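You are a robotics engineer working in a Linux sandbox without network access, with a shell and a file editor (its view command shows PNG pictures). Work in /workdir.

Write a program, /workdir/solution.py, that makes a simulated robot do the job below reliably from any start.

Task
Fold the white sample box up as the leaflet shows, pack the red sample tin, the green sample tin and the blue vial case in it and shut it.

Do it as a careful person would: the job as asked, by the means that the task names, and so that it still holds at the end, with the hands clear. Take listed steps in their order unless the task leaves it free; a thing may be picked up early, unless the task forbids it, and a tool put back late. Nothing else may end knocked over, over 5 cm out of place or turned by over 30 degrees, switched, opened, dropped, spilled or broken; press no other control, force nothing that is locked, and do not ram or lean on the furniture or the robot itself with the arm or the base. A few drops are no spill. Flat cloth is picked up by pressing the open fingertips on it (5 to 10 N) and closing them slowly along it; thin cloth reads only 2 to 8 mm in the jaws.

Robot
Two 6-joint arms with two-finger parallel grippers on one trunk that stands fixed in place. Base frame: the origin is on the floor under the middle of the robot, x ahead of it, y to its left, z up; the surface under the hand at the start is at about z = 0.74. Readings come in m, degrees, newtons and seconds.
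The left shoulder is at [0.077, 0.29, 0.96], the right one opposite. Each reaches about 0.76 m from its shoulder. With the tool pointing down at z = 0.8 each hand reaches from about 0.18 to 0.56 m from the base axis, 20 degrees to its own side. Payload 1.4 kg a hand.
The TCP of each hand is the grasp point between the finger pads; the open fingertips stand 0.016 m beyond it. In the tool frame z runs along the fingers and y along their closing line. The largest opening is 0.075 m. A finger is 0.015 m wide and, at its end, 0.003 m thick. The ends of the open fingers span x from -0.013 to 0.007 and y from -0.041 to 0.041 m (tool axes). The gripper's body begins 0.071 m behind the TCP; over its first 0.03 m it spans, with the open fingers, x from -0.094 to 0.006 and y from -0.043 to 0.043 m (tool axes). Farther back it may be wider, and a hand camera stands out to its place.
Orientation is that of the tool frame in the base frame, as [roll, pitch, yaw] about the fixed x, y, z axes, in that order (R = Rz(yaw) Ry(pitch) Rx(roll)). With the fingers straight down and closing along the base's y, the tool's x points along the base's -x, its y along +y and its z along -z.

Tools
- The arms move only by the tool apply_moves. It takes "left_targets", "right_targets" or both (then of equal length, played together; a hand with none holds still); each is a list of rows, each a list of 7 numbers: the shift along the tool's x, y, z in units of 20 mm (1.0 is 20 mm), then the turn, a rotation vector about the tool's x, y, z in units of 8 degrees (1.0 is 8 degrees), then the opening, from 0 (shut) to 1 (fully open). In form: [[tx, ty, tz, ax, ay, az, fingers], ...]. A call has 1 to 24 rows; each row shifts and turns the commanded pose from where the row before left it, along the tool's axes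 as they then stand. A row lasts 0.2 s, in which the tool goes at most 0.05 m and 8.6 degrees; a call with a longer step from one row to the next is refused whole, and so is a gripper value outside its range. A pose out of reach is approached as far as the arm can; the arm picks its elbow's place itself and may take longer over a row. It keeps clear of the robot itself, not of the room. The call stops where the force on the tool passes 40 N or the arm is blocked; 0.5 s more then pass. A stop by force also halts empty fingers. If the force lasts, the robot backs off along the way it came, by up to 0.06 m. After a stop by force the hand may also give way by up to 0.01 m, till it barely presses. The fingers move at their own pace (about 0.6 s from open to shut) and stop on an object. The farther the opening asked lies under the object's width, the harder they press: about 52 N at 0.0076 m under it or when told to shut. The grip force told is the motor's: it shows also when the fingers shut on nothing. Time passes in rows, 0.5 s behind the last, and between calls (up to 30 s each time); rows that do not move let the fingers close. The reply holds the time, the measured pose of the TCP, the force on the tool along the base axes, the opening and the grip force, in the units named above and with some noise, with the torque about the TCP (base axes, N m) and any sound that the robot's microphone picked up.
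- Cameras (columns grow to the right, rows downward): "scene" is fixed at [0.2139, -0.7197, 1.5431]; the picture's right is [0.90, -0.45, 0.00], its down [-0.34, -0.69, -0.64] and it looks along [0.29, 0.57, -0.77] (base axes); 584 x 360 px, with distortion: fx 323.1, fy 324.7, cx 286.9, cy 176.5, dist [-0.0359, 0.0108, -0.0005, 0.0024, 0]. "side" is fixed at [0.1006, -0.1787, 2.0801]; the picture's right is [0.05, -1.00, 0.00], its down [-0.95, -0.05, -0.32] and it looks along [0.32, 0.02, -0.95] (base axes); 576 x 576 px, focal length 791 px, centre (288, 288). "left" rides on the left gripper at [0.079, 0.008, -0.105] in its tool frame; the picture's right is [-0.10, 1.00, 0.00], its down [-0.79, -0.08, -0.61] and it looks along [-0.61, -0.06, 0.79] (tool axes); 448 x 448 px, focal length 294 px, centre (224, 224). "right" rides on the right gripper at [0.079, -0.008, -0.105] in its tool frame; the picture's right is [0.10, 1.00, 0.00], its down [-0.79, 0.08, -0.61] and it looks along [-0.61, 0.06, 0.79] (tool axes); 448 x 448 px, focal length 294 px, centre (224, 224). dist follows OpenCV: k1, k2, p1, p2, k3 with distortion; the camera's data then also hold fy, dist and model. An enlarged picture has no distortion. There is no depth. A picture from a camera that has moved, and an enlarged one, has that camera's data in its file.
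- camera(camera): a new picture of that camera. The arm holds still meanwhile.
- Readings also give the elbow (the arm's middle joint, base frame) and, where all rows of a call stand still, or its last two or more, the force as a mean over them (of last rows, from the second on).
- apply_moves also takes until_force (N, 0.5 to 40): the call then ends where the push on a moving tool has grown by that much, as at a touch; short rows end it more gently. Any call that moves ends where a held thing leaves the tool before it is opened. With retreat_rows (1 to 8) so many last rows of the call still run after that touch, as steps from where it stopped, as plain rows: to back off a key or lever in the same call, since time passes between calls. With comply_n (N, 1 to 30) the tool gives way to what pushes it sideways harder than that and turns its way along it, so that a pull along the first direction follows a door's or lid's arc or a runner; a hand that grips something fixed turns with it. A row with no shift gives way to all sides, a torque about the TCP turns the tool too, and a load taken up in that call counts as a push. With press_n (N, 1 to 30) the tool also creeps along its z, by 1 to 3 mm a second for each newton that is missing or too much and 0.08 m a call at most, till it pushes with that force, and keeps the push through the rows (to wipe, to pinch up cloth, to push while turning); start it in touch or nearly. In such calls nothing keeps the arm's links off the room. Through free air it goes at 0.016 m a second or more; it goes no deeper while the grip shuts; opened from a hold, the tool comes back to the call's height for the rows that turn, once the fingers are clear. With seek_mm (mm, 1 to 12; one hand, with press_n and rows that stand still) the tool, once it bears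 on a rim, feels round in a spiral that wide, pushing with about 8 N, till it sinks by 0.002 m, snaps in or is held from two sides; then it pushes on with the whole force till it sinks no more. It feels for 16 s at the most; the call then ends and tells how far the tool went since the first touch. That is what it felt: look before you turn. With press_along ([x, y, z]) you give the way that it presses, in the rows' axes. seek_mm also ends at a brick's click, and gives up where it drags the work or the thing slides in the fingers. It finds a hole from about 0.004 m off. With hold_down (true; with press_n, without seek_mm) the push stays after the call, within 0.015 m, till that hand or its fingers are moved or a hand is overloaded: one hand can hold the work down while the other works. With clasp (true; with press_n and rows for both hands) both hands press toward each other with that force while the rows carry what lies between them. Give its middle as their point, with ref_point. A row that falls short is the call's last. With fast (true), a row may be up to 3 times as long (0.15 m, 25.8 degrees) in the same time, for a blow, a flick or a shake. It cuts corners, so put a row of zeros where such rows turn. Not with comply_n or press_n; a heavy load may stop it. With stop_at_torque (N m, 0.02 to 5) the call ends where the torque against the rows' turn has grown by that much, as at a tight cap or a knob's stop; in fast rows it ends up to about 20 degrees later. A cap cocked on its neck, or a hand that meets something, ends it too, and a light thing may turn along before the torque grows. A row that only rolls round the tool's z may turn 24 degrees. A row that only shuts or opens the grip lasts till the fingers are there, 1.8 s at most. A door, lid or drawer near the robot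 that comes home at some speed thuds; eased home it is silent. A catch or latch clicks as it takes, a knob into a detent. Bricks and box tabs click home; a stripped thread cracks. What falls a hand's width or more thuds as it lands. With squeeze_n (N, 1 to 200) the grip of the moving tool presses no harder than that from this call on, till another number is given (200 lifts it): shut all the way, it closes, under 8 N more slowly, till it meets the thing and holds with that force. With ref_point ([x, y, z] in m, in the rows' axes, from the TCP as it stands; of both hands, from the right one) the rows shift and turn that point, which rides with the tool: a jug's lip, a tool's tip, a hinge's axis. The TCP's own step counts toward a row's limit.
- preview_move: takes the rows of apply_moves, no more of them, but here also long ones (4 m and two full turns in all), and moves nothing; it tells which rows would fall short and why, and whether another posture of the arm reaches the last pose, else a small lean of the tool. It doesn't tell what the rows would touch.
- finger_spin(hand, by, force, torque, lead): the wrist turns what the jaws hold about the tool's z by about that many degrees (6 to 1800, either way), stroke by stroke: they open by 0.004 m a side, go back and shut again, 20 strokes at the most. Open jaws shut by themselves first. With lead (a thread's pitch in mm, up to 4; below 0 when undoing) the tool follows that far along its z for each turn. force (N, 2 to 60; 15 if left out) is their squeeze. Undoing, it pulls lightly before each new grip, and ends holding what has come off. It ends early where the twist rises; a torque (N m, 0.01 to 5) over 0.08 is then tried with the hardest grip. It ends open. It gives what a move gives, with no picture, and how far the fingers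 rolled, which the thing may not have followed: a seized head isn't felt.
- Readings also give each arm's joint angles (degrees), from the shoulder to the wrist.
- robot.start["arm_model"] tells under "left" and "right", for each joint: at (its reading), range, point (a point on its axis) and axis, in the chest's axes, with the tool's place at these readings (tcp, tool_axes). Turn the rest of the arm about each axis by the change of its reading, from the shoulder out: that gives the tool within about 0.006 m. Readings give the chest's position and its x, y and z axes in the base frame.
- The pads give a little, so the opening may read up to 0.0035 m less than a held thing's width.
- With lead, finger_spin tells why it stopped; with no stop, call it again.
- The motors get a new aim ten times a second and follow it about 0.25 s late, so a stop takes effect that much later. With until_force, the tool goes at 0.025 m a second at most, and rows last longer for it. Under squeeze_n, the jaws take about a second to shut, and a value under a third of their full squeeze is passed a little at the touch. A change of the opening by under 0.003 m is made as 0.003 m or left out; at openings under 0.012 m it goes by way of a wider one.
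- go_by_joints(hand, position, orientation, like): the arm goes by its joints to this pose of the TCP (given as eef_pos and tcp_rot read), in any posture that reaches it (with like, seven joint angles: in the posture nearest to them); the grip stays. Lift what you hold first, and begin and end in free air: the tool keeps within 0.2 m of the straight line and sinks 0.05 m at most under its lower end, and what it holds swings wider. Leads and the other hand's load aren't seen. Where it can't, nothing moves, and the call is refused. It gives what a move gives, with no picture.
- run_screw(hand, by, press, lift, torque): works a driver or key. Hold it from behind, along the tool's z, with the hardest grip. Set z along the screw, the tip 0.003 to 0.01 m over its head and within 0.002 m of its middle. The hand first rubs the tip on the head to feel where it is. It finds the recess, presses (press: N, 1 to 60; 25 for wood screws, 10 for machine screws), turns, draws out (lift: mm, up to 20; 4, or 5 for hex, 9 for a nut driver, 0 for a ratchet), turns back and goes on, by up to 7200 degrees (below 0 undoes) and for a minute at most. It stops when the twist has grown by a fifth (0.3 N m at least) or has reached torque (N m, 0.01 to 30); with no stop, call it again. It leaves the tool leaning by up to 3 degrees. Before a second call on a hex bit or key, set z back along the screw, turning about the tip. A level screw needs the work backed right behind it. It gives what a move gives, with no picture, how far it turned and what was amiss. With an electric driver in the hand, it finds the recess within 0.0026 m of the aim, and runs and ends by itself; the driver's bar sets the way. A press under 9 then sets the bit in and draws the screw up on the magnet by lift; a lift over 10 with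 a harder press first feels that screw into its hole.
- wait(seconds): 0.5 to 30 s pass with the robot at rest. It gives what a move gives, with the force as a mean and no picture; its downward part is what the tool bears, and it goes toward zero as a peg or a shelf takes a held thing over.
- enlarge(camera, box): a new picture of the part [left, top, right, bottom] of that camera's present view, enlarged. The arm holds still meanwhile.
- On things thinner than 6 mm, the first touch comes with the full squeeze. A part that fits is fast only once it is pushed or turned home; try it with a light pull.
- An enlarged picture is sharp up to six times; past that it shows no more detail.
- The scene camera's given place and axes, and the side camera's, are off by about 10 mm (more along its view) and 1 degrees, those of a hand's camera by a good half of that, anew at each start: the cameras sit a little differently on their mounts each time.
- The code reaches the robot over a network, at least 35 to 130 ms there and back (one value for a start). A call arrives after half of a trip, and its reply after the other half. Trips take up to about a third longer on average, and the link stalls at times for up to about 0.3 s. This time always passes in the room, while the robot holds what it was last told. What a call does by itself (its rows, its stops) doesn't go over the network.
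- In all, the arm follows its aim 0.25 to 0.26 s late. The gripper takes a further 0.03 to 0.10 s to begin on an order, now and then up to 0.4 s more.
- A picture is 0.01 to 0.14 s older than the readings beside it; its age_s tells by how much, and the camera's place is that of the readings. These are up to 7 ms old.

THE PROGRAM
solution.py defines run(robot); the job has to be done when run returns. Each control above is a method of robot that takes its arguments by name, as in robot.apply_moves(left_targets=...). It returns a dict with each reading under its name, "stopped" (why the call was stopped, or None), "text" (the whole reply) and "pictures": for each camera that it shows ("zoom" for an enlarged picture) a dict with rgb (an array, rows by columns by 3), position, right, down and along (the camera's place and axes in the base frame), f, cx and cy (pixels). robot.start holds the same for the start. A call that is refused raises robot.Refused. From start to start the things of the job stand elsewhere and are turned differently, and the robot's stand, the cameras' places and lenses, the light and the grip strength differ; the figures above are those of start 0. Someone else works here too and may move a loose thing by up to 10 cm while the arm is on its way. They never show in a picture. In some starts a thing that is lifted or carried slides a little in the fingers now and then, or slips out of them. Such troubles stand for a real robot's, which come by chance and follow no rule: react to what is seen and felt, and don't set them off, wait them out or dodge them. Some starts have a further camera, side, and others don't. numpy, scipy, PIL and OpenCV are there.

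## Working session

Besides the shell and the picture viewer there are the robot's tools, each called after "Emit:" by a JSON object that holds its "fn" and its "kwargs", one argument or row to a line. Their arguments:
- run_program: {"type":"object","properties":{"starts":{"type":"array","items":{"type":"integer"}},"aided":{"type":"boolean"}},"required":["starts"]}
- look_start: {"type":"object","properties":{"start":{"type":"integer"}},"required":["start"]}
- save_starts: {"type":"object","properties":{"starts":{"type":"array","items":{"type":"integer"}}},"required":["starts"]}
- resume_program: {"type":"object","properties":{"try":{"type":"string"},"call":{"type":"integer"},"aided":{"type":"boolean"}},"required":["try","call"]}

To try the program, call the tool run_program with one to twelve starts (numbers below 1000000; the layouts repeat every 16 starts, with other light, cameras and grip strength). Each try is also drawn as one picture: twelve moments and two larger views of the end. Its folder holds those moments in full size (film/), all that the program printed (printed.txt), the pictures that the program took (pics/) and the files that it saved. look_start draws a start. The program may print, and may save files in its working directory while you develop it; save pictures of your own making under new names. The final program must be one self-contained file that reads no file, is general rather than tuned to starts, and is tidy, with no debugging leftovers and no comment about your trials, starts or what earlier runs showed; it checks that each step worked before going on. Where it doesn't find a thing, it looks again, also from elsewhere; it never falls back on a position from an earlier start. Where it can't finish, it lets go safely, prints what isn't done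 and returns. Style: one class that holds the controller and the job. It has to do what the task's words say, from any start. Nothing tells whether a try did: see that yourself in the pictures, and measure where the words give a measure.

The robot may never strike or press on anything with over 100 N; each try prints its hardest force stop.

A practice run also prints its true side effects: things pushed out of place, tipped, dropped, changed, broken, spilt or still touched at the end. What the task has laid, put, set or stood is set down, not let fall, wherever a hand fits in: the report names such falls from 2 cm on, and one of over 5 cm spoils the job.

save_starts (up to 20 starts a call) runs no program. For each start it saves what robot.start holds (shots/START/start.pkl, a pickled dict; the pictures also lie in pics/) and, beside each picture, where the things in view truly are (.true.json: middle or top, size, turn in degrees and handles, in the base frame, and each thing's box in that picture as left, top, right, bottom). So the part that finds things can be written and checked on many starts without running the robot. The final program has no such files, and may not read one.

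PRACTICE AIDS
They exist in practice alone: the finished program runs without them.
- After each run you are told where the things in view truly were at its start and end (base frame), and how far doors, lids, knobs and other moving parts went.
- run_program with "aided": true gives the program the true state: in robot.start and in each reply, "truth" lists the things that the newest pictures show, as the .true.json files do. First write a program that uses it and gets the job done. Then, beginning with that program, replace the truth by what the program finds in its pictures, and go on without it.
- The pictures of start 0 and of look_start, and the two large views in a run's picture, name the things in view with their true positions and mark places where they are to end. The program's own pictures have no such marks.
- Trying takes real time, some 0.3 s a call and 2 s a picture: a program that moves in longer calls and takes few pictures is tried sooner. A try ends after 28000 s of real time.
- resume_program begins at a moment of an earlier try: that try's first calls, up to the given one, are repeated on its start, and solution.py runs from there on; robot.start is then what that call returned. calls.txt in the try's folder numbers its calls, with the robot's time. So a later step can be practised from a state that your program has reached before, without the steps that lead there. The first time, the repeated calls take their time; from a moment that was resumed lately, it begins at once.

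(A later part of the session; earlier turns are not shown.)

```bash
cd /workdir && cat src/e_lid.py src/f_items.py
```

```text
    # ------------------------------------------------------------ the lid

    @staticmethod
    def on_lid(name, distance, back, lid, flap=0):
        """A point on the outer face of the lid or its flap, that far from the crease, and the face's inward normal."""
        turn, shift = panel_frames({'back': back, 'lid': lid, 'flap': flap})[name]
        return turn @ vec(0, PANELS[name][1][1] - distance, 0) + shift, turn[:, 2]

    def lift_lid(self, peak=57):
        """Takes the upright flap by its faces and lifts the lid and the back wall about the base's crease."""
        def station(back, opening, force=0, distance=19):
            fold = min(flap, 112 - back)
            place, inward = self.on_lid('flap', distance, back, 0, fold)
            return place + CARD / 2 * inward, tool(0, 90 - fold - back, 90), opening, push(*(force * rx(-back) @ vec(0, -3, 1)))

        if self.folds['back'] + self.folds['lid'] > 11:
            return True
        self.hold(LEFT, (0, 5), tool(0, 30, -70))
        flap = self.folds['flap']
        self.approach(RIGHT, *station(0, 40, distance=75)[:3], {'flap': 3})
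        flap = self.folds['flap']
        self.move({RIGHT: [station(0, 40, distance=30), station(0, 40), station(0, 14)]}, step=12, rest=1)
        self.clench(RIGHT, 0, 20)
        self.trace(RIGHT, 'flap held')
        rest = 0
        if self.width(RIGHT) > 1.8:
            rest = set_angle(peak) + 2
            self.move({RIGHT: [station(back, 0, 1) for back in np.linspace(0, peak, 13)[1:]]}, rest=8)
            self.trace(RIGHT, 'lifted')
            self.move({RIGHT: [station(back, 0) for back in np.linspace(peak, rest, 6)[1:]]})
        self.move({RIGHT: [station(rest, 30), (), station(rest, 30, distance=80)]}, rest=1, squeeze_n=200)
        self.folds['back'] = max(rest - 12, 0)
        return self.gauge(RIGHT, 'back', (0, 18), lid=2, flap=3) + self.folds['lid'] > 11

    def raise_lid(self):
        """Pushes the lifted lid over the upright from behind, sets both its creases and eases it back."""
        def station(angle, force=0, gap=0):
            place, inward = self.on_lid('lid', 130, min(angle, 90), max(angle - 90, 0))
            return place - (3 + gap + 20 * sin(max(53 - angle, 0))) * inward, tool(0, 50, 80), 0, push(*(force * inward))

        if not self.lift_lid():
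            return False
        self.hold(LEFT, (0, 5), tool(0, 30, -70))
        rest = self.folds['back'] + self.folds['lid']
        start = station(rest, gap=12)
        self.travel({RIGHT: (start[0] + (0, -60, 30), *start[1:3])}, height=130 + rest)
        self.move({RIGHT: [start[0] + (0, -35, 5), start, *(station(angle, .8) for angle in np.linspace(rest, 120, 18))]})
        self.call('wait', seconds=4)
        self.trace(RIGHT, 'peak')
        self.move({RIGHT: [*(station(angle) for angle in np.linspace(114, 48, 10)), station(48)[0] + (0, -50, 0),
                           (BEHIND_LID, tool(0, 45, 90), FULL_OPENING)]}, rest=1)
        self.folds.update(back=43, lid=12)
        self.lift_off(LEFT)
        self.travel({LEFT: (vec(0, 20, 150), tool(0, 35, -90), FULL_OPENING)})
        return self.gauge(LEFT, 'back', (5, 23), lid=4) > 32

    def swing_lid(self):
        """The right hand's open jaws bring the lid over till one fingertip is on it and the other behind the back wall."""
        def jaws(back, lid, force, gap=0):
            place, inward = self.on_lid('lid', 57, back, lid)
            return (place - gap * inward - FULL_OPENING / 2 * vec(0, cos(45), sin(45)), tool(0, 45, 90), FULL_OPENING,
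                    push(*(force * inward)))

        def stop(force, gap=0):
            return vec(0, 85 + gap, 28), tool(0, 45, -90), 0, push(y=-force)

        self.approach(LEFT, stop(0, 15)[0] + 60 * UP, *stop(0)[1:3], {'back': 5, 'lid': 4})
        back, lid = self.folds['back'], self.folds['lid']
        start = jaws(back, lid, 0, 24)
        self.move({RIGHT: [(vec(0, *self.aim(RIGHT)[0][1:]), *start[1:3])]})
        self.move({LEFT: [stop(0, 15), stop(0, 5), stop(0)], RIGHT: [start[0] + (0, -40, 15), start[0] + (0, -15, 0), start]}, rest=1)
        self.trace(RIGHT, 'behind')
        for way in ([(fold, lid, 1.5) for fold in np.linspace(back, 90, 8)], [(90, fold, 2) for fold in np.linspace(lid, 62, 8)]):
            stations = [jaws(*pose) for pose in way]
            self.move({RIGHT: stations, LEFT: [stop(station[3][1] / 2) for station in stations]}, step=10, rest=1)
            self.trace(RIGHT, 'over')
        self.move({RIGHT: [self.aim(RIGHT)[0] + (0, 4, 0)]}, rest=1)
        self.folds.update({'back': 90, 'lid': 60, 'far back ear': 91, 'near back ear': 91})
        self.move({LEFT: [stop(0, 30), vec(0, 125, 135)]}, rest=1)
        self.loosen_box(4, 1.5)
        fit = self.look(LEFT, {'lid': 5, 'flap': 4}, [{'lid': fold} for fold in (60, 48, 72, 36)])
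        return fit.good and 42 < self.folds['lid'] < 72

    def tuck_flap(self):
        """The left hand takes the lid's front corner between its fingertips, bends the flap in and leads it into the box."""
        rest, lid = self.folds['flap'], self.folds['lid']
        backing = self.aim(RIGHT)[3]

        def corner(fold, flap, gap=0):
            upper, down = self.on_lid('lid', 122, 90, fold)
            lower, inward = self.on_lid('flap', 24, 90, fold, flap)
            span = lower - upper - gap / 2 * inward
            return (upper + span / 2 - gap * down, tool(0, max(np.degrees(np.arctan2(-span[2], span[1])), -6), -90), norm(span),
                    push(*(.11 * max(flap - rest, 0) * inward + (gap == 0) * down)))

        first, middle = corner(lid, rest, 16), max(lid, 65)
        self.move({LEFT: [self.aim(LEFT)[0] + 30 * UP, (first[0] + (0, 10, 20), *first[1:3]), first, corner(lid, rest, 7)]},
                  step=15, rest=1)
        self.trace(LEFT, 'near')
        for way in ([(lid, rest), ((lid + middle) / 2, rest + 5), (middle, rest + 10)],
                    [(middle, flap) for flap in np.linspace(rest + 15, 110, 5)],
                    [(fold, 110) for fold in (70, 73, 76)], [(78, 110), (80, 107), (82, 102)]):
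            stations = [corner(*pose) for pose in way]
            self.move({LEFT: stations, RIGHT: [(None, None, None, backing + push(y=-station[3][1])) for station in stations]},
                      step=8, rest=1)
            self.trace(LEFT, 'tuck')
        upper = self.on_lid('lid', 122, 90, 82)[0]
        self.move({LEFT: [(upper + (0, 18, 0), tool(0), 36, push(z=-1))], RIGHT: [(None, None, None, backing)]}, rest=1)
        self.trace(LEFT, 'above')
        # One fingertip comes to rest on the front wall's ridge, so the other leaves the lid flush with it.
        self.move({LEFT: [(vec(0, 58, height), tool(0), 36, push(z=-force)) for height, force in ((66, 1), (59, 2), (53, 3), (51, 6))]},
                  step=8, rest=1)
        self.trace(LEFT, 'pressed')
        self.move({RIGHT: [(self.aim(RIGHT)[0] + (0, -60, 30), None, None, push()), BEHIND_LID]})
        self.call('wait', seconds=3)
        self.trace(LEFT, 'pressed')
        self.move({LEFT: [(None, None, None, push()), vec(0, 70, 90), (vec(0, 125, 135), tool(0, 45, -90), 0)]})

    def shut_lid(self):
        """Shuts the lid with its wings and flap inside, and sees that it stays so."""
        before = {name: self.folds[name] for name in ('back', 'lid', 'flap')}
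        if self.swing_lid():
            self.tuck_flap()
        else:
            self.move({RIGHT: [(self.aim(RIGHT)[0] + (0, -60, 0), None, None, push()), BEHIND_LID]})
        self.call('wait', seconds=3)
        self.loosen_box(5, 2)
        self.folds.update(back=88, lid=92, flap=86)
        sprung = [{'back': 86, 'lid': 80}, {'back': 85, 'lid': 66, 'flap': before['flap']}, {**before, 'back': 75, 'lid': 52},
                  {**before, 'back': 56, 'lid': 45}, {**before, 'back': 52, 'lid': 28}]
        fit = self.look(LEFT, {'back': 3, 'lid': 3}, [{}, *sprung])
        if not fit.good:
            raise Mishap('the lid cannot be made out')
        return self.folds['back'] > 80 and self.folds['back'] + self.folds['lid'] > 174

    # ------------------------------------------------------------ the items

    def note_items(self, view, turn, eye):
        """Notes where the items lie that a picture shows; turn and eye are its camera's in the base frame."""
        seen = {}
        for name in ITEMS:
            found = find_item(view, name, turn, eye - self.mean[2] * UP)
            if found and 200 < found.place[0] < 750 and -450 < found.place[1] < 430:
                seen[name] = found
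                old = self.items.get(name)
                if old is None or found.misfit < 3 or norm(found.place - old.place) > 60:
                    self.items[name] = found
        self.trace(LEFT, seen)
        return seen

    def see_items(self):
        view, q = self.snap(LEFT)
        return self.note_items(view, *self.camera_pose(LEFT, q))

    def seek(self, names):
        """Looks for items from one place after another, and lastly with the fixed cameras."""
        for name in names:
            self.items.pop(name, None)
        for vantage in VANTAGES:
            self.travel({LEFT: (*self.to_box(vantage, tool(0, 10)), FULL_OPENING)})
            self.see_items()
            if all(name in self.items and self.items[name].misfit < 3 for name in names):
                return True
        for view in self.fixed_views():
            if any(name not in self.items for name in names):
                self.note_items(view, view.turn, view.eye)
        return all(name in self.items for name in names)

    def item_place(self, name):
        """Where an item lies in the box's frame, and its outline there."""
        found = self.items[name]
        place, turn = self.to_box(vec(*found.place[:2], self.mean[2]), rz(found.yaw))
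        return place, place[:2] + ITEMS[name].outline @ turn[:2, :2].T

    def in_box(self, name):
        return self.folds['front'] > 60 and (np.abs(self.item_place(name)[0][:2]) < 80).all()

    def packed(self, name):
        """Whether an item lies flat on the box's floor, clear of where the wings and the flap come down."""
        outline, found = self.item_place(name)[1], self.items[name]
        return (np.abs(outline + (0, 2)) < (72, 64)).all() and found.misfit < 3 and found.place[2] < 11

    def clearance(self, name, points):
        """How far points in the box's frame stay from the other items."""
        outlines = [self.item_place(other)[1].astype(np.float32) for other in self.items if other != name]
        return min((-cv2.pointPolygonTest(outline, tuple(map(float, point[:2])), True) for outline in outlines for point in points),
                   default=99)

    def grasp_for(self, name):
        """The best place, turn and opening for taking an item from straight above; None if it is too far for that."""
        item, place, best = ITEMS[name], self.item_place(name)[0], (-np.inf, None)
        if item.outline is RIM:
            yaws = np.arange(-90, 91, 15)
        else:
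            yaws = (self.items[name].yaw - self.mean[3]) % 180 + vec(0, -180)
        for yaw in yaws:
            for opening in (FULL_OPENING, item.width + 12):
                fingers = np.array([place + rz(yaw) @ vec(x, side * (opening / 2 + y), 0)
                                    for side in (1, -1) for x in (-7, 20) for y in (0, 9)])
                room = self.clearance(name, fingers)
                if self.in_box(name):
                    room = min(room, (vec(85, 75) - 10 - np.abs(fingers[:, :2])).min())
                merit = min(room, 8) + opening / 30 - abs(yaw + self.mean[3]) / 60
                if merit > best[0] and self.leeway(LEFT, (place, tool(yaw)), (place + 70 * UP, tool(yaw))) > 3:
                    best = merit, (place + (1 + CARD * self.in_box(name)) * UP, tool(yaw), opening)
        return best[1]

    def touch_for(self, name):
        """The place, turn and opening for setting the fingertips on the top of an item, however far it lies."""
        place, way = self.item_place(name)[0] + ITEM_HEIGHT * UP, self.items[name].place[:2] - SHOULDER
        toward = np.degrees(np.arctan2(way[1], way[0])) - self.mean[3]
        turns = [tool(toward + 75, lean, toward) for lean in range(10, 61, 5)]
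        return place, next((turn for turn in turns if self.leeway(LEFT, (place, turn), (place + 65 * UP, turn)) > 5), turns[-1]), 0

    def hover(self, name):
        """Brings the open hand over an item and looks, till the item lies where it was believed to."""
        for _ in range(5):
            if name not in self.items and not self.seek([name]):
                break
            before = self.items[name]
            place, turn, _ = self.grasp_for(name) or self.touch_for(name)
            self.travel({LEFT: (place + 65 * UP, turn, FULL_OPENING)})
            found = self.see_items().get(name)
            if found is None:
                del self.items[name]
                continue
            self.items[name] = found
            turned = 0 if ITEMS[name].outline is RIM else abs((found.yaw - before.yaw + 90) % 180 - 90)
            if norm((found.place - before.place)[:2]) < (22 if found.misfit < 3 else 6) and turned < 25:
                return
        raise Mishap(f'the {name} is not found')

    def waiting_spot(self, name, poses, sliding=False):
        """A spot (base frame) within reach that is clear of the other items and of the box at these poses."""
        start, (radius, reach) = self.items[name].place[:2], (25, 460) if ITEMS[name].outline is RIM else (40, 420)

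        def merit(spot):
            way = np.linspace(start, spot, 12)[1:] if sliding else spot[None]
            room = self.clearance(name, self.to_box(flat(way, TABLE), DOWN)[0]) - radius
            cost = norm(spot - start) / 60 if sliding else spot[0] / 60 - spot[1] / 30
            return 3 * min(room - 22, 0) + 3 * min(self.room_left(spot, poses) - radius, 0) - cost

        return max((vec(x, y) for x in np.arange(max(self.edge + 14 + radius, 280), 600, 8) for y in range(WAITING_ROW, 120, -15)
                    if norm(vec(x, y) - SHOULDER) < reach), key=merit)

    def room_left(self, point, poses):
        """How far a point (base frame) stays from the room that the box takes up at these poses."""
        room = ROOM if self.folds['front'] < 60 else np.minimum(ROOM, np.float32((180, 130)))
        return min(-cv2.pointPolygonTest(room, tuple(map(float, (point - pose[:2]) @ rz(pose[2])[:2, :2])), True) for pose in poses)

    def draw_near(self, name, poses):
        """Slides an item that is too far to be grasped to a waiting spot, under the shut fingertips."""
        place, turn, _ = self.touch_for(name)
        spot = self.waiting_spot(name, poses, sliding=True)
        goal = self.to_box(vec(*spot, self.mean[2] + ITEM_HEIGHT), DOWN)[0]
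        along = (goal - place) / norm(goal - place)
        self.move({LEFT: [(place + 40 * UP, turn, 0), place + 20 * UP, *landing(place, push(z=-10))]}, step=12)
        self.trace(LEFT, 'on item')
        if self.tip(LEFT)[0][2] > 7:
            self.move({LEFT: [(None, None, None, push(*(4 * along[:2]), -10)), goal]}, step=14, rest=1)
            self.trace(LEFT, 'drawn')
            reached = self.tip(LEFT)[0]
            self.move({LEFT: [(vec(*reached[:2], ITEM_HEIGHT), None, None, push(z=-5))]})
            self.items[name].place = self.to_base(reached, DOWN)[0] * (1, 1, 0)
        self.lift_off(LEFT)

    def pick(self, name):
        """Takes the item under the open hand and lifts it just clear of the others."""
        place, turn, opening = self.grasp_for(name)
        self.move({LEFT: [(place + 45 * UP, turn, opening), place + 25 * UP, *landing(place, push(z=-3))]}, step=12, rest=1)
        self.clench(LEFT, 0, 40)
        self.trace(LEFT, 'picked')
        if not self.has(name):
            self.move({LEFT: [(None, None, opening), (), ()]}, squeeze_n=200)
            self.lift_off(LEFT)
            return False
        self.held, self.taken_from = name, (place, turn)
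        self.move({LEFT: [(None, None, None, push()), place + 28 * UP]}, step=12)
        return True

    def has(self, name):
        return abs(self.width(LEFT) - ITEMS[name].width + 1) < 6 and self.grip(LEFT) > 10

    def set_down(self, place, turn):
        """Lowers the held item till it stands, lets go of it and raises the hand; False if it has slipped out."""
        name, kept = self.held, self.has(self.held)
        if kept:
            self.move({LEFT: [(place + 26 * UP, turn), place + 16 * UP, *landing(place, push(z=-3))]}, step=10, rest=1)
            self.trace(LEFT, 'set down')
            kept = self.has(name)
        self.held = None
        place, turn = self.aim(LEFT)[:2]
        self.move({LEFT: [(None, None, ITEMS[name].width + 9, push()), (), (), place + 14 * UP, place + 32 * UP,
                          (vec(*place[:2], 72), None)]}, step=14, squeeze_n=200)
        self.move({LEFT: [(None, None, FULL_OPENING)]}, rest=2)
        self.items[name].place = self.to_base(place, turn)[0] * (1, 1, 0)
        if name not in self.see_items():
            del self.items[name]
        return kept

    def clear_away(self, name, poses):
        """Sees to it that an item lies out of the way of the box at these poses."""
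        def clear():
            return min(self.room_left(point, poses) for point in self.items[name].place[:2]
                       + ITEMS[name].outline @ rz(self.items[name].yaw)[:2, :2].T) > 0

        if name in self.items and clear():
            return True
        self.hover(name)
        if clear():
            return True
        if self.grasp_for(name) is None:
            self.draw_near(name, poses)
            self.hover(name)
        elif self.pick(name):
            goal, turn = self.to_box(vec(*self.waiting_spot(name, poses), self.mean[2] + 1), DOWN)
            self.move({LEFT: [(goal + 28 * UP, turn)]}, rest=1)
            self.set_down(goal, turn)
        return name in self.items and clear()

    def pack(self, name):
        """Sets an item down on its spot in the box."""
        item = ITEMS[name]
        self.hover(name)
        if self.packed(name) and norm(self.item_place(name)[0][:2] - item.spot) < 12:
            return True
        if self.grasp_for(name) is None:
            self.draw_near(name, [self.mean[[0, 1, 3]]])
            self.hover(name)
        if self.grasp_for(name) is None or not self.pick(name):
            return False
        start, spot = self.aim(LEFT)[0], vec(*item.spot, CARD + 1)
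        yaw = max((90, -90), key=lambda yaw: self.leeway(LEFT, (spot, tool(yaw))))
        turn, halfway = tool(yaw), tool((yaw + rotvec(self.aim(LEFT)[1] @ DOWN)[2]) / 2)
        before = vec(spot[0], 145, 28) if start[1] > 145 else start
        self.move({LEFT: [(before, halfway), vec(*before[:2], 61), (vec(*spot[:2], 61), turn)]}, rest=2)
        if self.has(name):
            fit, arm = self.look(LEFT), self.arms[LEFT]
            if not fit.good:    # more of the box shows from over its front wall
                self.loosen_box(10, 3)
                fit = self.approach(LEFT, vec(0, 60, 85), turn, 0)
                self.move({LEFT: [vec(*spot[:2], 61)]}, rest=1)
            found = find_item(fit.view, name, DOWN @ arm.mount.turn, DOWN @ (arm.eye - TIP))
            self.trace(LEFT, {name: found})
            if found and found.misfit < 3:
                spot = spot - turn @ DOWN @ vec(np.clip(found.place[0], -15, 15), 0, 0)
            self.move({LEFT: [vec(*spot[:2], 58)]})
        kept = self.set_down(spot, turn)
        self.loosen_box(4, 1.5)
        return kept and name in self.items and self.packed(name)
```

```bash
cd /workdir && cat src/g_job.py src/x_dbg.py; cat lg.sh sw.sh pst.py; ls runs | tail -20
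```

```text
    # ------------------------------------------------------------ the job

    def fixed_views(self):
        return [make_view(self.call('camera', camera=name)['pictures'][name])
                for name in ('side', 'scene') if name in self.cameras]

    def survey(self):
        """Finds the flat blank and the table's edge, and calibrates both hands on the blank."""
        views = self.fixed_views()
        finds = [(view, *find_blank(view)) for view in views]
        finds = [(view, pose) for view, score, pose in finds if score > .5]
        if not finds:
            self.park(RIGHT)
            self.park(LEFT)
            return False
        self.mean[[0, 1, 3]] = finds[0][1]
        self.cov[:4], self.cov[:, :4] = 0, 0
        self.cov[:4, :4] = np.diag(vec(*[12 if len(finds) > 1 else 25] * 2, 2, 1.5) ** 2)
        margin = max(find_table_edge(*found) for found in finds) if len(finds) == 1 else find_table_edge(*finds[0])
        self.park(LEFT)
        for hand, shoulder, spot, turn in ((RIGHT, SHOULDER * (1, -1), (-20, -40, 90), tool(0)),
                                           (LEFT, SHOULDER, (-30, 130, 120), tool(0, 25, -70))):
            place = self.to_base(spot + vec(0, -30 * self.round, 10 * self.round), turn)[0]
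            place[:2] = shoulder + (place[:2] - shoulder) * min(1, 450 / norm(place[:2] - shoulder))
            self.travel({hand: (*self.to_box(place, turn), FULL_OPENING)}, rest=3)
            if not self.look(hand).good:
                return False
            if hand == RIGHT:
                self.park(RIGHT)
        self.edge = min(self.mean[0] - margin, 320)
        return True

    def plan_route(self):
        """Which side wall is raised first and where that is done, where the second is, and where the rest is folded."""
        x, y, yaw = self.mean[[0, 1, 3]]
        self.edge = min(self.edge, *(item.place[0] - 30 for item in self.items.values()))
        farther = max(self.edge - 296, 0)   # the near creases have to be on the table while they are pressed
        route = Record(first='far side', second='near side', straight=vec(404 + farther, -58 - 1.2 * farther, 0),
                       bench=vec(max(390, self.edge + 88), -8, 0))
        route.nearer, reachable = vec(404, route.straight[1]), route.straight[0] + 5
        if yaw > 3 and x > 395:
            route.first, route.second = route.second, route.first
            reachable = max(318 + .6 * yaw, self.edge + 26) - (rz(yaw) @ vec(*CREASES['near side'][0], 0))[0]
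        x = min(x, reachable)
        if y < -142:    # on its way to the left the blank has to pass in front of the leaflet
            x, y = min(x, FREE_DEPTH - (SAMPLES[:, 1:3] @ rz(yaw)[0, :2]).max()), -130
        route.drawn, route.stage = vec(x, self.mean[1], yaw), vec(x, y, yaw)
        route.poses = np.vstack([np.linspace(*ends, 6)[1:] for ends in zip(
            (self.mean[[0, 1, 3]], route.drawn, route.stage, route.straight), (route.drawn, route.stage, route.straight, route.bench))])
        return route

    def recover(self):
        """After a mishap: puts back what is held, raises both hands and takes their true poses as the commanded ones."""
        for hand in self.arms:
            opening = None if hand == LEFT and self.held else min(self.width(hand) + 15, FULL_OPENING)
            with suppress(Mishap):
                self.move({hand: [(None, None, opening, push()), (), ()]}, **({} if opening is None else {'squeeze_n': 200}))
            with suppress(Mishap):
                self.move({hand: [self.aim(hand)[0] + np.clip(95 - self.tip(hand)[0][2], 10, 80) * UP]})
            self.arms[hand].holds = None
            self.take_over(hand)
        self.loosen_box(8, 3)
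        self.stopped = False
        if self.held:
            place, turn = self.taken_from
            with suppress(Mishap):
                self.travel({LEFT: (place + 60 * UP, turn, 0)})
                self.set_down(place, turn)
            self.held = None
            self.recover()

    def attempt(self, what, step, *arguments, tries=5):
        """Does a step, and does it again till its own check shows that it has worked."""
        trouble = 'its check failed'
        for self.round in range(tries):
            self.trace(None, what)
            try:
                done = step(*arguments)
            except Mishap as mishap:
                done, trouble, self.stopped = False, mishap, True
                self.trace(None, f'MISHAP {mishap}')
                if "robot's body" in str(mishap):
                    self.berth = self.mean[:2] + (18, 0)
            if self.stopped:
                self.recover()
            if done:
                return
        raise Unfinished(f'could not {what}: {trouble}')

    def steps(self):
        """The job's steps in their order: what each is, its method and its arguments."""
        yield 'find the blank', self.survey
        yield 'find the items', self.seek, list(ITEMS)
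        route = self.plan_route()
        for name in sorted(ITEMS, key=lambda name: norm(self.items[name].place[:2] - SHOULDER)):
            yield f'move the {name} out of the way', self.clear_away, name, route.poses
        yield 'draw the blank near', self.slide, route.drawn[:2]
        yield 'slide the blank to the left', self.slide, route.stage[:2]
        yield f'raise the {route.first}', self.sweep, route.first
        yield 'set the box straight', self.carry, route.first, route.straight
        for name in ('near side', 'near wing'):
            yield f'break the crease of the {name}', self.pinch, name
        yield 'draw the box within reach', self.moor, route.nearer
        for name in ('far side', 'far wing', 'flap'):
            yield f'break the crease of the {name}', self.pinch, name
        for name in (route.second, route.first):
            yield f'raise the {name}', self.sweep, name
        yield 'bring the box toward the left hand', self.carry, 'near side', route.bench
        yield 'break the crease of the inner wall', self.pinch, 'inner'
        for end in ('back', 'front'):
            for which in ('far', 'near'):
                yield f'fold in the {which} {end} ear', self.fold_ear, which, end
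        yield 'roll the front wall over the ears', self.roll_front
        for name in ('near wing', 'far wing', 'flap'):
            yield f'fold the {name}', self.sweep, name
        yield 'raise the lid', self.raise_lid
        for name in ITEMS:
            yield f'pack the {name}', self.pack, name
        yield 'shut the lid', self.shut_lid

    def work(self):
        try:
            for hand in self.arms:
                self.take_over(hand)
            for what, step, *arguments in self.steps():
                self.attempt(what, step, *arguments)
            print('The box is folded, packed and shut.')
        except (Unfinished, self.robot.Refused) as trouble:
            print(f'Not done: {trouble}; the steps after that were left out.')
        with suppress(Mishap, self.robot.Refused):
            self.recover()


np.set_printoptions(precision=1, suppress=True, linewidth=200)
TRUE_NAMES = {'right side': 'near side', 'left side': 'far side', 'right back ear': 'near back ear', 'left back ear': 'far back ear',
  'right front ear': 'near front ear', 'left front ear': 'far front ear', 'front wall': 'front', 'wall top': 'top', 'inner wall': 'inner',
  'back wall': 'back', 'lid': 'lid', 'right lid wing': 'near wing', 'left lid wing': 'far wing', 'lid flap': 'flap'}
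def log(*a):
    with open('dbg.txt', 'a') as f: print(*a, file=f)
def short(n): return ''.join(w[0] for w in n.split()) if ' ' in n else n
class Dbg(BoxJob):
    n = 0; truth = None
    def call(s, control, **k):
        r = BoxJob.call(s, control, **k); s.n += 1; s.truth = r.get('truth', s.truth)
        if 'left_eef_pos' in r:
            for l in r['text'].split('\n'):
                if l.strip() and not l.startswith(('time_s', 'left_', 'right_', 'chest', 'left joints', 'right joints', 'stops so far')): log('   MSG', s.n, l[:200])
            if control == 'apply_moves':
                with open('joints.txt', 'a') as f:
                    for h, a in s.arms.items():
                        if h+'_targets' in k: print(s.n, int(h == RIGHT), *np.round(np.r_[a.q, s.read_joints(h)-a.q, a.drag, a.strain, a.trim], 3), file=f)
        return r
    def mark(s, tag):
        import pickle
        d = {k: v for k, v in s.__dict__.items() if k not in ('robot', 'state', 'v0')}
        d['pics0'] = {c: {k: (np.zeros(np.shape(v), np.uint8) if k == 'rgb' else v) for k, v in p.items()} for c, p in getattr(s, 'pics0', None).items()}
        d['state0'] = {k: v for k, v in s.state.items() if k != 'pictures'}
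        pickle.dump(d, open(f'mark_{tag}.pkl', 'wb')); log(f'MARK {tag} call {s.n} t={s.state["time_s"]:.0f}')
    @classmethod
    def make(c, robot):
        if 'SAVED' not in globals():
            s = c(robot); s.pics0 = robot.start['pictures']; return s
        import pickle, base64, zlib
        s = c.__new__(c); s.__dict__.update(pickle.loads(zlib.decompress(base64.b64decode(SAVED)))); s.robot = robot; s.state = robot.start
        for a in s.arms.values(): a.trim = getattr(a, 'trim', np.zeros(6))
        s.round = 0; s.stopped = False
        if not hasattr(s, 'berth'): s.berth = s.mean[:2].copy()
        if 'left_eef_pos' not in s.state: s.call('wait', seconds=.5)
        return s
    def tfolds(s):
        return {TRUE_NAMES.get(t['name'][17:], t['name'][17:]): t['now'] for t in s.truth or [] if 'now' in t and t['name'].startswith('white sample box')}
    def tbox(s):
        for t in s.truth or []:
            if t['name'] == 'white sample box': return vec(t['centre'][0]*1000, t['centre'][1]*1000, t['centre'][2]*1000-1.5, (t['yaw'] % 360)-180, t['tilt'])
    def from_truth(s):
        s.truth = s.truth or s.robot.start['truth']; b = s.tbox(); s.mean[[0, 1, 3]] = b[[0, 1, 3]]; s.folds.update(s.tfolds())
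        s.cov[:4, :] = 0; s.cov[:, :4] = 0; s.cov[:4, :4] = np.diag(vec(1, 1, .5, .5)**2)
    def ang(s):
        b = s.tbox(); o = ' '.join(f'{short(k)}={v:.0f}' for k, v in sorted(s.tfolds().items()) if abs(v) > .7 and (abs(v-89.6) > 1.5 or k in ('lid', 'back', 'flap')))
        return o + ('' if b is None else f' | d {b[:4]-s.mean[:4]} t{b[4]:.0f}'.replace('  ', ' '))
    def say(s, h, tag=''):
        p, R = s.tip(h); a = s.aim(h)
        log(s.n, tag, h[0], p, 'e', p-a[0], 'r', rotvec(R@a[1].T), 'F', vec(*s.state[h+'_wrist_force'])@s.box_frame()[1], 'w', round(s.state[h+'_width']*1000, 1), 'g', round(s.state[h+'_grip_force']), s.ang())
    def look(s, h, loose=None, guesses=({},)):
        import pickle
        pickle.dump((h, loose, guesses, {k: v for k, v in s.__dict__.items() if k in ('mean', 'cov', 'folds', 'arms')}, {k: v for k, v in s.state.items() if k != 'pictures'}), open(f'look{s.n+1:03d}.pkl', 'wb'))
        p0, R0 = s.tip(h); f = BoxJob.look(s, h, loose, guesses)
        if f is None: log(s.n, 'look', h, 'no eye'); return f
        p, R = s.tip(h)
        log(s.n, 'look', h[0], 'ok' if f.good else 'BAD', len(f.fitting), '-', len(f.missing), 'dp', p-p0, 'dr', rotvec(R@R0.T), ' '.join(f'{short(k)}={s.folds[k]:.0f}{support(f, k)}' for k in loose or {}))
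        im = cv2.resize(np.ascontiguousarray(f.view.rgb[..., ::-1]), None, fx=2, fy=2, interpolation=cv2.INTER_CUBIC)
        for pts, col, r in ((f.found.expected, (0, 0, 255), 6), (f.found.pixels, (0, 255, 0), 4)):
            for u in pts: cv2.circle(im, tuple(int(round(a)) for a in ((u+.5)*2-.5)*4), r, col, -1, cv2.LINE_AA, 2)
        cv2.imwrite(f'fit{s.n:03d}.jpg', im)
        return f
    def zoom(s, cam, p=(0, 0, 20), size=330):
        v = make_view(s.pics0[cam]) if not hasattr(s, 'v0') or cam not in s.v0 else s.v0[cam]
        s.v0 = {**getattr(s, 'v0', {}), cam: v}
        c = (s.to_base(vec(*p), np.eye(3))[0]-v.eye)@v.turn; uv = project(v, c); r = size/2*v.focal[0]/c[2]; uv = np.clip(uv, r, v.size-r)
        return s.call('enlarge', camera=cam, box=[int(uv[0]-r), int(uv[1]-r), int(uv[0]+r), int(uv[1]+r)])
    def titem(s, n):
        for t in s.truth or []:
            if t['name'] == n: return vec(t['centre'][0]*1000, t['centre'][1]*1000, t['centre'][2]*1000-750.5, t['yaw'], t['tilt'])
    def trace(s, h, tag):
        if h is None:
            log('==', s.n, f't={s.state["time_s"]:.0f}', tag, s.ang())
            if tag.startswith('MISHAP'): print(' ', s.n, s.last, tag[:150])
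            elif tag == getattr(s, 'last', None): print(' ', s.n, 'again:', tag)
            else: s.last = tag
        elif isinstance(tag, dict):
            log(s.n, 'items', *(f'{n[0]} {f.place} y{f.yaw%180:.0f} m{f.misfit:.1f} T{s.titem(n)};' for n, f in tag.items() if f))
        else: s.say(h, tag)
    def go(s, until=None):
        try:
            if not hasattr(s, 'todo'):
                for h in s.arms: s.take_over(h)
                g = s.steps()
                for _ in range(2):
                    what, step, *a = next(g); s.attempt(what, step, *a)
                s.todo = [(k+2, what, step.__name__, a) for k, (what, step, *a) in enumerate(g)]
                log('edge', s.edge, 'route', s.plan_route())
            while s.todo and s.todo[0][0] != until:
                k, what, step, a = s.todo[0]; s.mark(k); s.last = None
                s.attempt(what, getattr(s, step), *a); s.todo.pop(0)
            s.mark(until or 'end')
            print('DONE', f't={s.state["time_s"]:.0f}', s.ang())
        except (Unfinished, s.robot.Refused) as trouble:
            print('FAILED', s.n, getattr(s, 'todo', [[0]])[0][0], trouble, s.ang())
        if until is None:
            with suppress(Mishap, s.robot.Refused): s.recover()
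#!/bin/bash
# lg.sh run from to : compact log lines
awk -v a=$2 -v b=$3 '/^MARK/{if($4>=a&&$4<=b)print; next} {n=($1=="=="||$1=="MSG")?$2:$1; if(n+0>=a&&n+0<=b)print}' runs/$1/dbg.txt | grep -v "stops so far" | sed 's/  */ /g; s/\[ /[/g; s/ | d.*//' | cut -c1-${4:-190}
#!/bin/bash
# sw.sh run 'step regex' key : lags along a sweep
awk -v p="$2" '/^== /{on=($0~p)} on&&/ (leg [0-9]+|peak|look) r/' runs/$1/dbg.txt | sed 's/  */ /g; s/\[ /[/g; s/ | d.*//' | awk -v k=$3 '/leg|peak/{match($0,/e \[[^]]*\]/); e=substr($0,RSTART+2,RLENGTH-2); match($0,/F \[[^]]*\]/); f=substr($0,RSTART,RLENGTH); match($0,k"=[0-9]+"); printf "%s %s %s %s; ", $3, e, f, substr($0,RSTART,RLENGTH)} /look/{print; } END{print ""}'
"pinch statistics: pst.py run-prefixes"
import sys,glob,re
for pre in sys.argv[1:]:
  for d in sorted(glob.glob(f'/workdir/runs/{pre}_start*')):
    L=open(d+'/dbg.txt').read().split('\n'); out=[]
    for i,l in enumerate(L):
        m=re.match(r'(\d+) bite (.*?) (\d+) (\d+) (\S+) [lr] \[(.*?)\] e \[(.*?)\] r \[(.*?)\] F \[(.*?)\] w (\S+) g (\S+)',l)
        if not m: continue
        r=re.search(r' roll .* F \[(.*?)\] w (\S+) g (\S+)',L[i+1]); e=[float(x) for x in m[7].split()]; rr=[float(x) for x in m[8].split()]; F=[float(x) for x in m[9].split()]
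        ok=r and float(r[3])>3.5
        out.append(f"{m[2]:9s} {m[3]}/{m[4]:2s} t{m[5]:4s} z{float(m[6].split()[2]):4.1f} e{e[0]:5.1f}{e[1]:5.1f} r{rr[0]:5.1f}{rr[1]:5.1f} N{F[2]:3.0f} w{m[10]} g{m[11]:2s} "+(f"-> w{r[2]} g{r[3]:2s}" if r else '')+(' OK' if ok else ' --'))
    print(d[-10:]); print('\n'.join('  '+o for o in out))
067_start8
068_start15
069_start0
069_start13
069_start8
070_start0
070_start13
070_start2
070_start4
070_start8
070_start9
071_start0
072_start0
073_start12
073_start2
073_start4
073_start7
073_start8
073_start9
074_start9
```

```bash
cd /workdir && ./lg.sh 074_start9 435 520 230; python3 pst.py 074 073
```

```text
435 items r [357.5 10.5 1.6] y175 m0.3 T[353. 16. 2.5 -137. 0. ]; g [355.3 -50.9 -5.1] y1 m0.7 T[351. -42. 2.5 -78. 0. ];
MARK 30 call 435 t=912
== 435 t=912 pack the blue vial case back=32 flap=69 lid=10 nbe=85
437 items b [443.1 245.6 -6.9] y180 m0.7 T[436. 248. -0.5 -179. 0. ];
439 picked l [53.9 262.4 -3.7] e [0.3 0.8 -4.7] r [0.5 -0.3 -0.4] F [1.4 -0.1 6. ] w 41.4 g 36 back=32 fw=97 flap=69 lid=10 nw=97
442 look l ok 84 - 48 dp [1.7 -0.9 0.6] dr [-0. 0.1 -0.3] 
442 items b [2. -0.5 -5.4] y1 m0.7 T[419. -1. 58.5 91. 1. ];
444 set down l [30.7 11.1 2.2] e [-3.3 1.1 -1.8] r [0.6 0.2 -0.2] F [-1.8 0.6 7.2] w 41.4 g 35 back=32 flap=69 lid=10
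447 items r [356.2 10.7 0.4] y175 m0.4 T[353. 16. 2.5 -137. 0. ]; g [350.6 -51.9 -6.8] y17 m1.2 T[351. -42. 2.5 -78. 0. ]; b [417.6 -6.8 -7.5] y90 m0.8 T[415. 3. 2.5 91. 0. ];
MARK 31 call 447 t=938
== 447 t=938 shut the lid back=32 flap=69 lid=10
449 look l ok 120 - 67 dp [-0.6 -6. 0.3] dr [-0. -0.1 -0.5] back=35(0, 0) lid=6(0, 0)
 MSG 451 stopped in row 7 (right hand): the force on the tool passed its limit at 40 N (the readings are from after the stop); the commanded pose is now the measured one
== 451 t=946 MISHAP a move was cut short (stopped in row 7 (right hand): the force on the tool passed its limit at 40 N (the readings are from after the stop); the commanded pose is now the measured one) back=34 fw=97 flap=69 lid=
== 457 t=952 shut the lid back=43 fw=97 flap=69 lid=11 nw=97
459 look l ok 120 - 70 dp [-2.2 3.1 0.1] dr [0. -0.1 0.5] back=42(2, 0) lid=11(0, 0)
461 behind r [-3.3 -199. 34.7] e [-2.7 0. -2.4] r [-0.3 0.2 0.3] F [4. -0.7 -2.4] w 74.9 g 0 back=43 fw=97 flap=69 lid=11 nw=97
462 over r [-3.4 -96. 80.3] e [-3.4 2.4 0.1] r [0.6 0.4 0.3] F [5. -1.3 -1. ] w 74.9 g 0 back=90 fw=97 lid=17 nw=97
463 over r [-3.6 -56.2 54. ] e [-3.6 2.3 1.9] r [0.7 0.7 0.3] F [0.1 -2.5 4. ] w 74.9 g 0 back=90 flap=69 lid=59 nw=97
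466 look l ok 64 - 23 dp [3. -4.1 0.9] dr [-0.2 -0.1 -0.3] lid=63(0, 0) flap=70(35, 4)
467 near l [-2. 46.1 111.4] e [-0.7 0.2 -1.7] r [0.1 0.1 -0.2] F [4.4 -4.3 0.2] w 48.6 g 0 back=90 fw=97 flap=69 lid=64 nw=97
468 tuck l [-1.7 51.3 96.1] e [-1.7 1.4 -3.7] r [0.3 0.4 -0.2] F [4.4 -2.6 0.2] w 42.6 g 0 back=90 fw=97 flap=69 lid=67 nw=97
469 tuck l [-2.8 43.1 93.9] e [-2.8 -1.2 -3.4] r [0.3 0.6 -0.1] F [3.9 -0.1 0.3] w 34.2 g 1 back=90 fw=97 flap=99 lid=68 nw=97
470 tuck l [-1.6 46.9 76.2] e [-1.9 -3.9 2.9] r [-1. 0.7 -0.6] F [-0.2 1.9 1.9] w 33.8 g 1 back=87 flap=100 lid=79 nw=97
471 tuck l [-0.8 49.2 60.5] e [-0.8 -4.9 2.2] r [-1.3 -0.1 -0.6] F [0.3 0.2 2.6] w 37.2 g 1 back=87 flap=97 lid=84 nw=97
472 above l [1.3 52. 69.8] e [1.3 -5. 0.8] r [-1.3 -0.6 -0.2] F [-4.2 2.8 2.2] w 35.3 g 0 back=87 flap=92 lid=84 nw=97
473 pressed l [0.1 57.4 50. ] e [0.1 -0.6 -1. ] r [-0.2 -0.2 0.1] F [-0.9 -1.8 10.1] w 35.3 g 0 back=89 flap=89 lid=91 nw=97
475 pressed l [0.1 57.5 49.9] e [0.1 -0.5 -1.1] r [-0.2 -0.2 0.1] F [-1.8 -1.4 9.4] w 35.0 g 0 fw=97 flap=88 lid=92 nw=97
478 look l ok 233 - 7 dp [-5. 2.4 2.4] dr [-0.5 -0. 0.6] back=87(1, 1) lid=93(109, 0)
MARK end call 478 t=994
074_start9
  near side 40/0  t-3.5 z-0.4 e -0.5 -2.6 r -0.3  0.4 N 28 w46.0 g11 -> w45.6 g9  OK
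  near wing 46/0  t-3.5 z 0.2 e -0.8 -0.8 r  0.1 -0.1 N 26 w36.5 g13 -> w28.9 g0  --
  near wing 46/0  t-2.5 z 0.7 e  1.2 -0.3 r  0.2 -0.2 N 27 w37.2 g14 -> w29.3 g0  --
  near wing 46/0  t-4.5 z 0.4 e -1.3 -1.6 r -0.4  0.3 N 25 w36.5 g12 -> w36.5 g11 OK
  far wing  54/0  t-2.0 z-2.5 e -9.8  1.1 r  0.1  2.3 N 21 w36.1 g13 -> w29.3 g0  --
  far wing  54/0  t-1.0 z-2.4 e -9.4 -2.2 r  0.3  2.2 N 21 w36.5 g14 -> w25.8 g0  --
  far wing  54/0  t-3.5 z-3.5 e -5.5 -0.4 r  0.5  1.6 N 21 w35.7 g12 -> w27.7 g0  --
  far wing  54/0  t-2.0 z-2.6 e -8.2  1.7 r -0.1  2.4 N 21 w37.6 g10 -> w26.2 g0  --
  far wing  54/0  t-1.0 z-2.7 e-10.8 -0.4 r -0.2  2.7 N 22 w37.6 g14 -> w35.3 g7  OK
  flap      54/0  t-2.0 z-1.5 e  0.9  4.6 r  1.2  0.3 N 23 w35.7 g11 -> w35.3 g10 OK
  inner     44/0  t-2.0 z-1.8 e -0.8 -4.4 r -0.4 -0.2 N 23 w42.6 g11 -> w35.0 g0  --
  inner     44/0  t-1.0 z-1.5 e -1.1 -4.5 r -0.2 -0.2 N 22 w43.3 g14 -> w42.6 g11 OK
73_start12
  far side  54/0  t-2   z-0.5 e -7.4  0.6 r -0.2  1.6 N 23 w45.4 g12 -> w44.8 g7  OK
  near side 46/16 t-3.5 z 1.9 e -2.8 -5.0 r -0.8  0.3 N 23 w45.1 g6  -> w44.5 g10 OK
  near wing 46/0  t-3.5 z-0.2 e  0.2  0.4 r  0.1 -0.4 N 19 w36.8 g12 -> w36.2 g10 OK
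  far wing  54/0  t-2   z-1.4 e -7.5  1.5 r  0.4  2.1 N 20 w37.1 g13 -> w27.2 g0  --
  far wing  54/0  t-1   z-0.9 e -9.2  3.1 r  0.3  2.3 N 21 w37.8 g13 -> w37.1 g10 OK
  flap      54/0  t-2   z 0.1 e -0.9  3.3 r  0.7  0.6 N 22 w37.1 g13 -> w25.3 g0  --
  flap      54/0  t-1   z 0.4 e -1.7  4.5 r  1.9  0.4 N 21 w37.1 g14 -> w36.5 g11 OK
  inner     46/8  t-2   z-1.5 e -4.9 -1.7 r -1.0  0.5 N 16 w42.2 g10 -> w42.2 g9  OK
073_start2
  near side 42/0  t-3.5 z 0.6 e  1.5  2.4 r  0.6 -1.0 N 19 w46.5 g6  -> w45.5 g8  OK
  near wing 42/0  t-3.5 z 0.6 e  1.2  1.0 r  0.2 -0.8 N 19 w36.7 g13 -> w36.5 g10 OK
  far side  54/0  t-2   z-0.2 e -6.3  0.2 r -0.1  1.5 N 22 w46.5 g14 -> w45.2 g6  OK
  far wing  54/0  t-2   z-1.2 e -8.3  1.5 r  0.2  2.1 N 21 w35.7 g12 -> w26.0 g0  --
  far wing  54/0  t-2   z-1.4 e -8.3  2.8 r  0.4  2.1 N 21 w37.2 g12 -> w27.5 g0  --
  far wing  54/0  t-1   z-1.3 e -9.3  1.6 r  0.5  2.4 N 22 w37.0 g15 -> w36.2 g11 OK
  flap      54/0  t-2   z-0.7 e  0.1  4.7 r  1.5  0.8 N 22 w36.2 g12 -> w36.2 g12 OK
  inner     46/0  t-2   z-3.5 e -3.8 -4.0 r -0.8  0.2 N 15 w41.8 g13 -> w41.5 g12 OK
073_start4
  near side 44/0  t-3.5 z-0.4 e -0.5  2.1 r  0.5  0.0 N 17 w43.2 g9  -> w43.0 g8  OK
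  near wing 46/0  t-3.5 z-0.7 e  0.0  0.9 r  0.5 -0.3 N 16 w35.6 g11 -> w35.4 g10 OK
  far side  54/0  t-2   z-1.8 e -7.0  4.7 r  0.4  1.7 N 21 w46.8 g12 -> w43.8 g10 OK
  far wing  54/0  t-2   z-2.0 e -7.1  0.6 r  0.0  2.3 N 20 w36.8 g12 -> w36.4 g11 OK
  flap      54/0  t-2   z-1.0 e -0.3  5.4 r  2.1  0.4 N 19 w37.6 g13 -> w36.8 g9  OK
  inner     46/0  t-2   z-2.1 e -3.8 -3.0 r -0.7  0.3 N 17 w42.8 g13 -> w42.8 g13 OK
073_start7
  near side 46/24 t-3.5 z-1.7 e -1.3 -5.4 r -1.3 -0.7 N 19 w46.3 g13 -> w44.2 g7  OK
  near wing 46/0  t-3.5 z-2.2 e  1.4  2.4 r  0.8 -0.8 N 15 w37.7 g11 -> w37.4 g10 OK
  far side  54/0  t-2   z-3.9 e -6.4  3.2 r  0.5  1.6 N 19 w46.0 g10 -> w45.2 g7  OK
  far wing  54/0  t-2   z-3.9 e -8.6  0.3 r  0.4  2.4 N 20 w37.2 g11 -> w36.7 g7  OK
  flap      54/0  t-2   z-2.5 e -1.3  4.7 r  1.2  0.7 N 21 w36.9 g13 -> w36.4 g11 OK
  inner     46/8  t-2   z-1.2 e -5.4 -1.2 r -0.8  0.9 N 17 w43.2 g9  -> w42.9 g8  OK
073_start8
  near side 38/0  t-3.5 z-1.7 e  1.3  1.4 r  0.7 -0.8 N 19 w47.5 g10 -> w46.1 g6  OK
  near wing 46/0  t-3.5 z-0.9 e  1.0  2.9 r  0.8 -0.7 N 15 w38.9 g9  -> w37.4 g8  OK
  far side  54/0  t-2   z-2.9 e -8.0  2.6 r  0.1  1.5 N 20 w46.4 g11 -> w45.4 g8  OK
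  far wing  54/0  t-2   z-2.0 e -8.8 -1.9 r  0.3  2.4 N 20 w39.2 g11 -> w37.4 g7  OK
  flap      54/0  t-2   z-0.7 e  0.9  4.0 r  0.8  0.3 N 21 w37.4 g12 -> w36.7 g8  OK
  inner     46/8  t-2   z-0.1 e -3.4 -2.1 r -0.7  0.2 N 16 w42.8 g12 -> w42.5 g9  OK
073_start9
  far side  54/0  t-2   z-3.4 e -6.7  0.6 r -0.0  1.8 N 22 w46.0 g10 -> w44.1 g11 OK
  near side 46/16 t-3.5 z 0.4 e -2.8 -5.8 r -0.8  0.4 N 22 w44.1 g8  -> w36.9 g0  --
  near side 46/16 t-4.5 z 0.5 e -4.5 -5.0 r -0.6  0.8 N 25 w39.9 g8   --
  near side 46/16 t-3.5 z 0.9 e -2.3 -4.9 r -0.6  0.2 N 20 w44.1 g8  -> w37.2 g0  --
  near side 46/16 t-4.5 z 0.9 e -4.5 -4.2 r -0.2  1.1 N 23 w40.3 g12  --
  near side 46/16 t-3.5 z 1.3 e -1.5 -3.2 r -0.4  0.1 N 19 w43.3 g8  -> w36.9 g0  --
  near side 46/16 t-4.5 z 1.0 e -5.3 -4.0 r -0.7  1.1 N 25 w40.7 g8   --
```

```bash
cd /workdir && grep -n "^== " runs/074_start9/dbg.txt | cut -c1-110 | head -50; ./sw.sh 074_start9 'raise the near side' ns; ./sw.sh 074_start9 'fold the near wing' nw
```

```text
2:== 90 t=178 break the crease of the near side fbe=-41 ffe=-41 | d [-5.7 4.7 0.4 0.7] t0
8:== 101 t=202 break the crease of the near wing fbe=-41 ns=18 | d [-5.6 6.5 -0.9 0.5] t0
22:== 134 t=273 draw the box within reach fbe=-41 ns=18 nw=23 | d [-5.2 6.5 0.5 0.5] t0
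24:== 134 t=273 break the crease of the far side fbe=-41 ns=18 nw=23 | d [-5.2 6.5 0.5 0.5] t0
26:== 134 t=273 break the crease of the far wing fbe=-41 ns=18 nw=23 | d [-5.2 6.5 0.5 0.5] t0
39:== 167 t=345 break the crease of the far wing fbe=-41 nw=23 | d [-4.9 7.  0.3 0.4] t0
52:== 196 t=407 break the crease of the flap fbe=-41 fw=40 flap=1 nw=23 | d [-5.5 6.4 0.2 0.2] t0
58:== 207 t=433 raise the near side fbe=-41 fw=40 flap=26 nw=23 | d [-4.9 7.6 0.1 0.2] t0
73:== 227 t=469 raise the near side fbe=-41 ffe=-41 nbe=-40 nfe=-40 ns=92 nw=23 | d [-6.3 5.6 -0.7 0.7] t0
85:== 239 t=489 raise the far side fbe=-41 ffe=-41 nbe=-43 nfe=-43 ns=95 nw=23 | d [-6.4 5.6 -0.6 0.6] t0
87:== 239 t=489 bring the box toward the left hand fbe=-41 ffe=-41 nbe=-43 nfe=-43 ns=95 nw=23 | d [-6.4 5.6 -
92:== 247 t=503 break the crease of the inner wall fbe=-41 nbe=-43 nfe=-43 nw=23 | d [-5.6 4.8 0.4 0.5] t0
102:== 270 t=553 fold in the far back ear ffe=-41 fs=87 fw=40 flap=26 inner=20 nfe=-43 nw=23 | d [-7.2 6.8 0.3
109:== 285 t=590 fold in the near back ear ffe=-41 fs=86 fw=40 front=1 inner=20 nfe=-43 | d [-7.8 6.3 -0.7 0.9
115:== 296 t=617 fold in the far front ear ffe=-41 fs=86 front=1 inner=20 nbe=92 nfe=-43 nw=23 | d [-7.  6.8 -
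122:== 312 t=656 fold in the near front ear ffe=88 fw=40 flap=26 front=-1 inner=20 nbe=92 nw=23 | d [-4.5 4.2 
128:== 323 t=684 roll the front wall over the ears ffe=87 fw=40 inner=20 nbe=92 nw=23 | d [-5.5 4.8 -0.1 0.4] 
141:== 344 t=725 fold the near wing nbe=92 | d [-3.9 5. -1.3 0.4] t0
157:== 364 t=762 fold the far wing fw=40 flap=26 nbe=92 nw=98 | d [-4.3 2.4 -0.5 0.3] t0
171:== 378 t=787 fold the flap fw=97 flap=26 nbe=92 nw=98 | d [-4.5 4.2 -0.5 0.5] t0
184:== 391 t=808 raise the lid fw=97 flap=69 nbe=92 nw=98 | d [-4.7 7.1 -0.5 0.3] t0
193:== 411 t=860 pack the red sample tin fw=97 flap=69 lid=12 nw=98 | d [-7.1 6.1 -1.9 0.6] t0
201:== 423 t=887 pack the green sample tin back=42 flap=69 lid=11 nbe=92 | d [-5.4 5.8 -1.9 0.5] t0
209:== 435 t=912 pack the blue vial case back=32 flap=69 lid=10 nbe=85 | d [-5.6 6.3 -1.9 0.8] t0
217:== 447 t=938 shut the lid back=32 flap=69 lid=10 | d [-3.4 5.5 -2.  0.5] t0
220:== 451 t=946 MISHAP a move was cut short (stopped in row 7 (right hand): the force on the tool passed its 
221:== 457 t=952 shut the lid back=43 fw=97 flap=69 lid=11 nw=97 | d [-4.5 -3. -2.  0.1] t0
214 look r ok 134 - 10 dp [0.3 -3.4 -0.5] dr [-0.7 -0.2 0.1] ns=19(1, 0)
29 [0.7 0.9 -1.5] F [-3.1 0.1 -2.4] ns=23; 47 [-5.1 0.6 -3.9] F [-4.5 1.8 -3.3] ns=32; 65 [-8.7 -0.7 -4.6] F [-7.9 -0.6 -0.9] ns=46; 83 [4.5 -0.4 2.9] F [-7. -2.9 1. ] ns=82; 101 [6. -0.3 1.8] F [-8.1 -4.2 1.5] ns=103; 118 [7.3 -0.3 0.1] F [-6. -2.9 4. ] ns=123; 136 [3.3 -0.9 0.7] F [-8. -2.8 6.2] ns=136; 154 [0.6 -0.7 3.9] F [-9.1 -2.1 18.5] ns=145; r [5.8 -0.3 -4.7] F [-7.5 -1.1 14.1] ns=160; 227 look r ok 115 - 61 dp [-3.2 -1.1 -0.2] dr [-0.2 0. -0.6] ns=81(0, 0) nfe=-23(3, 24) nbe=-40(19, 4)
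229 look r ok 123 - 58 dp [1. 1. 0.4] dr [0.1 -0.2 -0. ] ns=81(0, 0)
91 [2.3 2.3 -0.7] F [-4. -3.2 1.3] ns=93; 108 [2.3 1.5 -0.2] F [-5.5 -2.3 1. ] ns=110; 125 [5. 1.8 -2.8] F [-5.9 -2.6 1.5] ns=131; 141 [5.4 0.6 -3.8] F [-7.7 -2.4 3.2] ns=150; 158 [2.1 0.9 -1.8] F [-8.1 -1.9 14. ] ns=160; r [2.5 0.9 -2.2] F [-8.5 -1. 13.9] ns=160; 239 look r ok 103 - 53 dp [-0.2 -0.3 0.3] dr [-0. -0. -0.1] ns=94(0, 0) nfe=-38(3, 26) nbe=-43(8, 0)

351 look r ok 138 - 29 dp [0.1 0.5 0.8] dr [0.4 -0.2 0. ] nw=24(47, 0)
34 [1.7 -0.5 1.4] F [-3.5 0.8 -3.5] nw=28; 52 [-5.4 -0.6 -2.3] F [-6.6 -0.2 1.2] nw=32; 70 [-10.2 -1.1 -3.7] F [-8.5 1. 0.7] nw=44; 88 [-1.8 -0.8 2.4] F [-8.3 -1.2 3.3] nw=78; 106 [6.6 0.3 1. ] F [-7.4 0.1 3.5] nw=110; 125 [6.1 0.1 -0.5] F [-7.7 0. 2.1] nw=129; 143 [3.7 -0.1 -1.9] F [-5.9 0.2 4.7] nw=148; 161 [2.5 -0.1 -3. ] F [-4. 0.8 4.8] nw=167; r [2.6 -0.1 -3. ] F [-4.3 1.1 4.6] nw=167; 364 look r ok 162 - 16 dp [-0.2 -0.2 0.3] dr [0.2 -0. 0.1] nw=97(0, 0)
```

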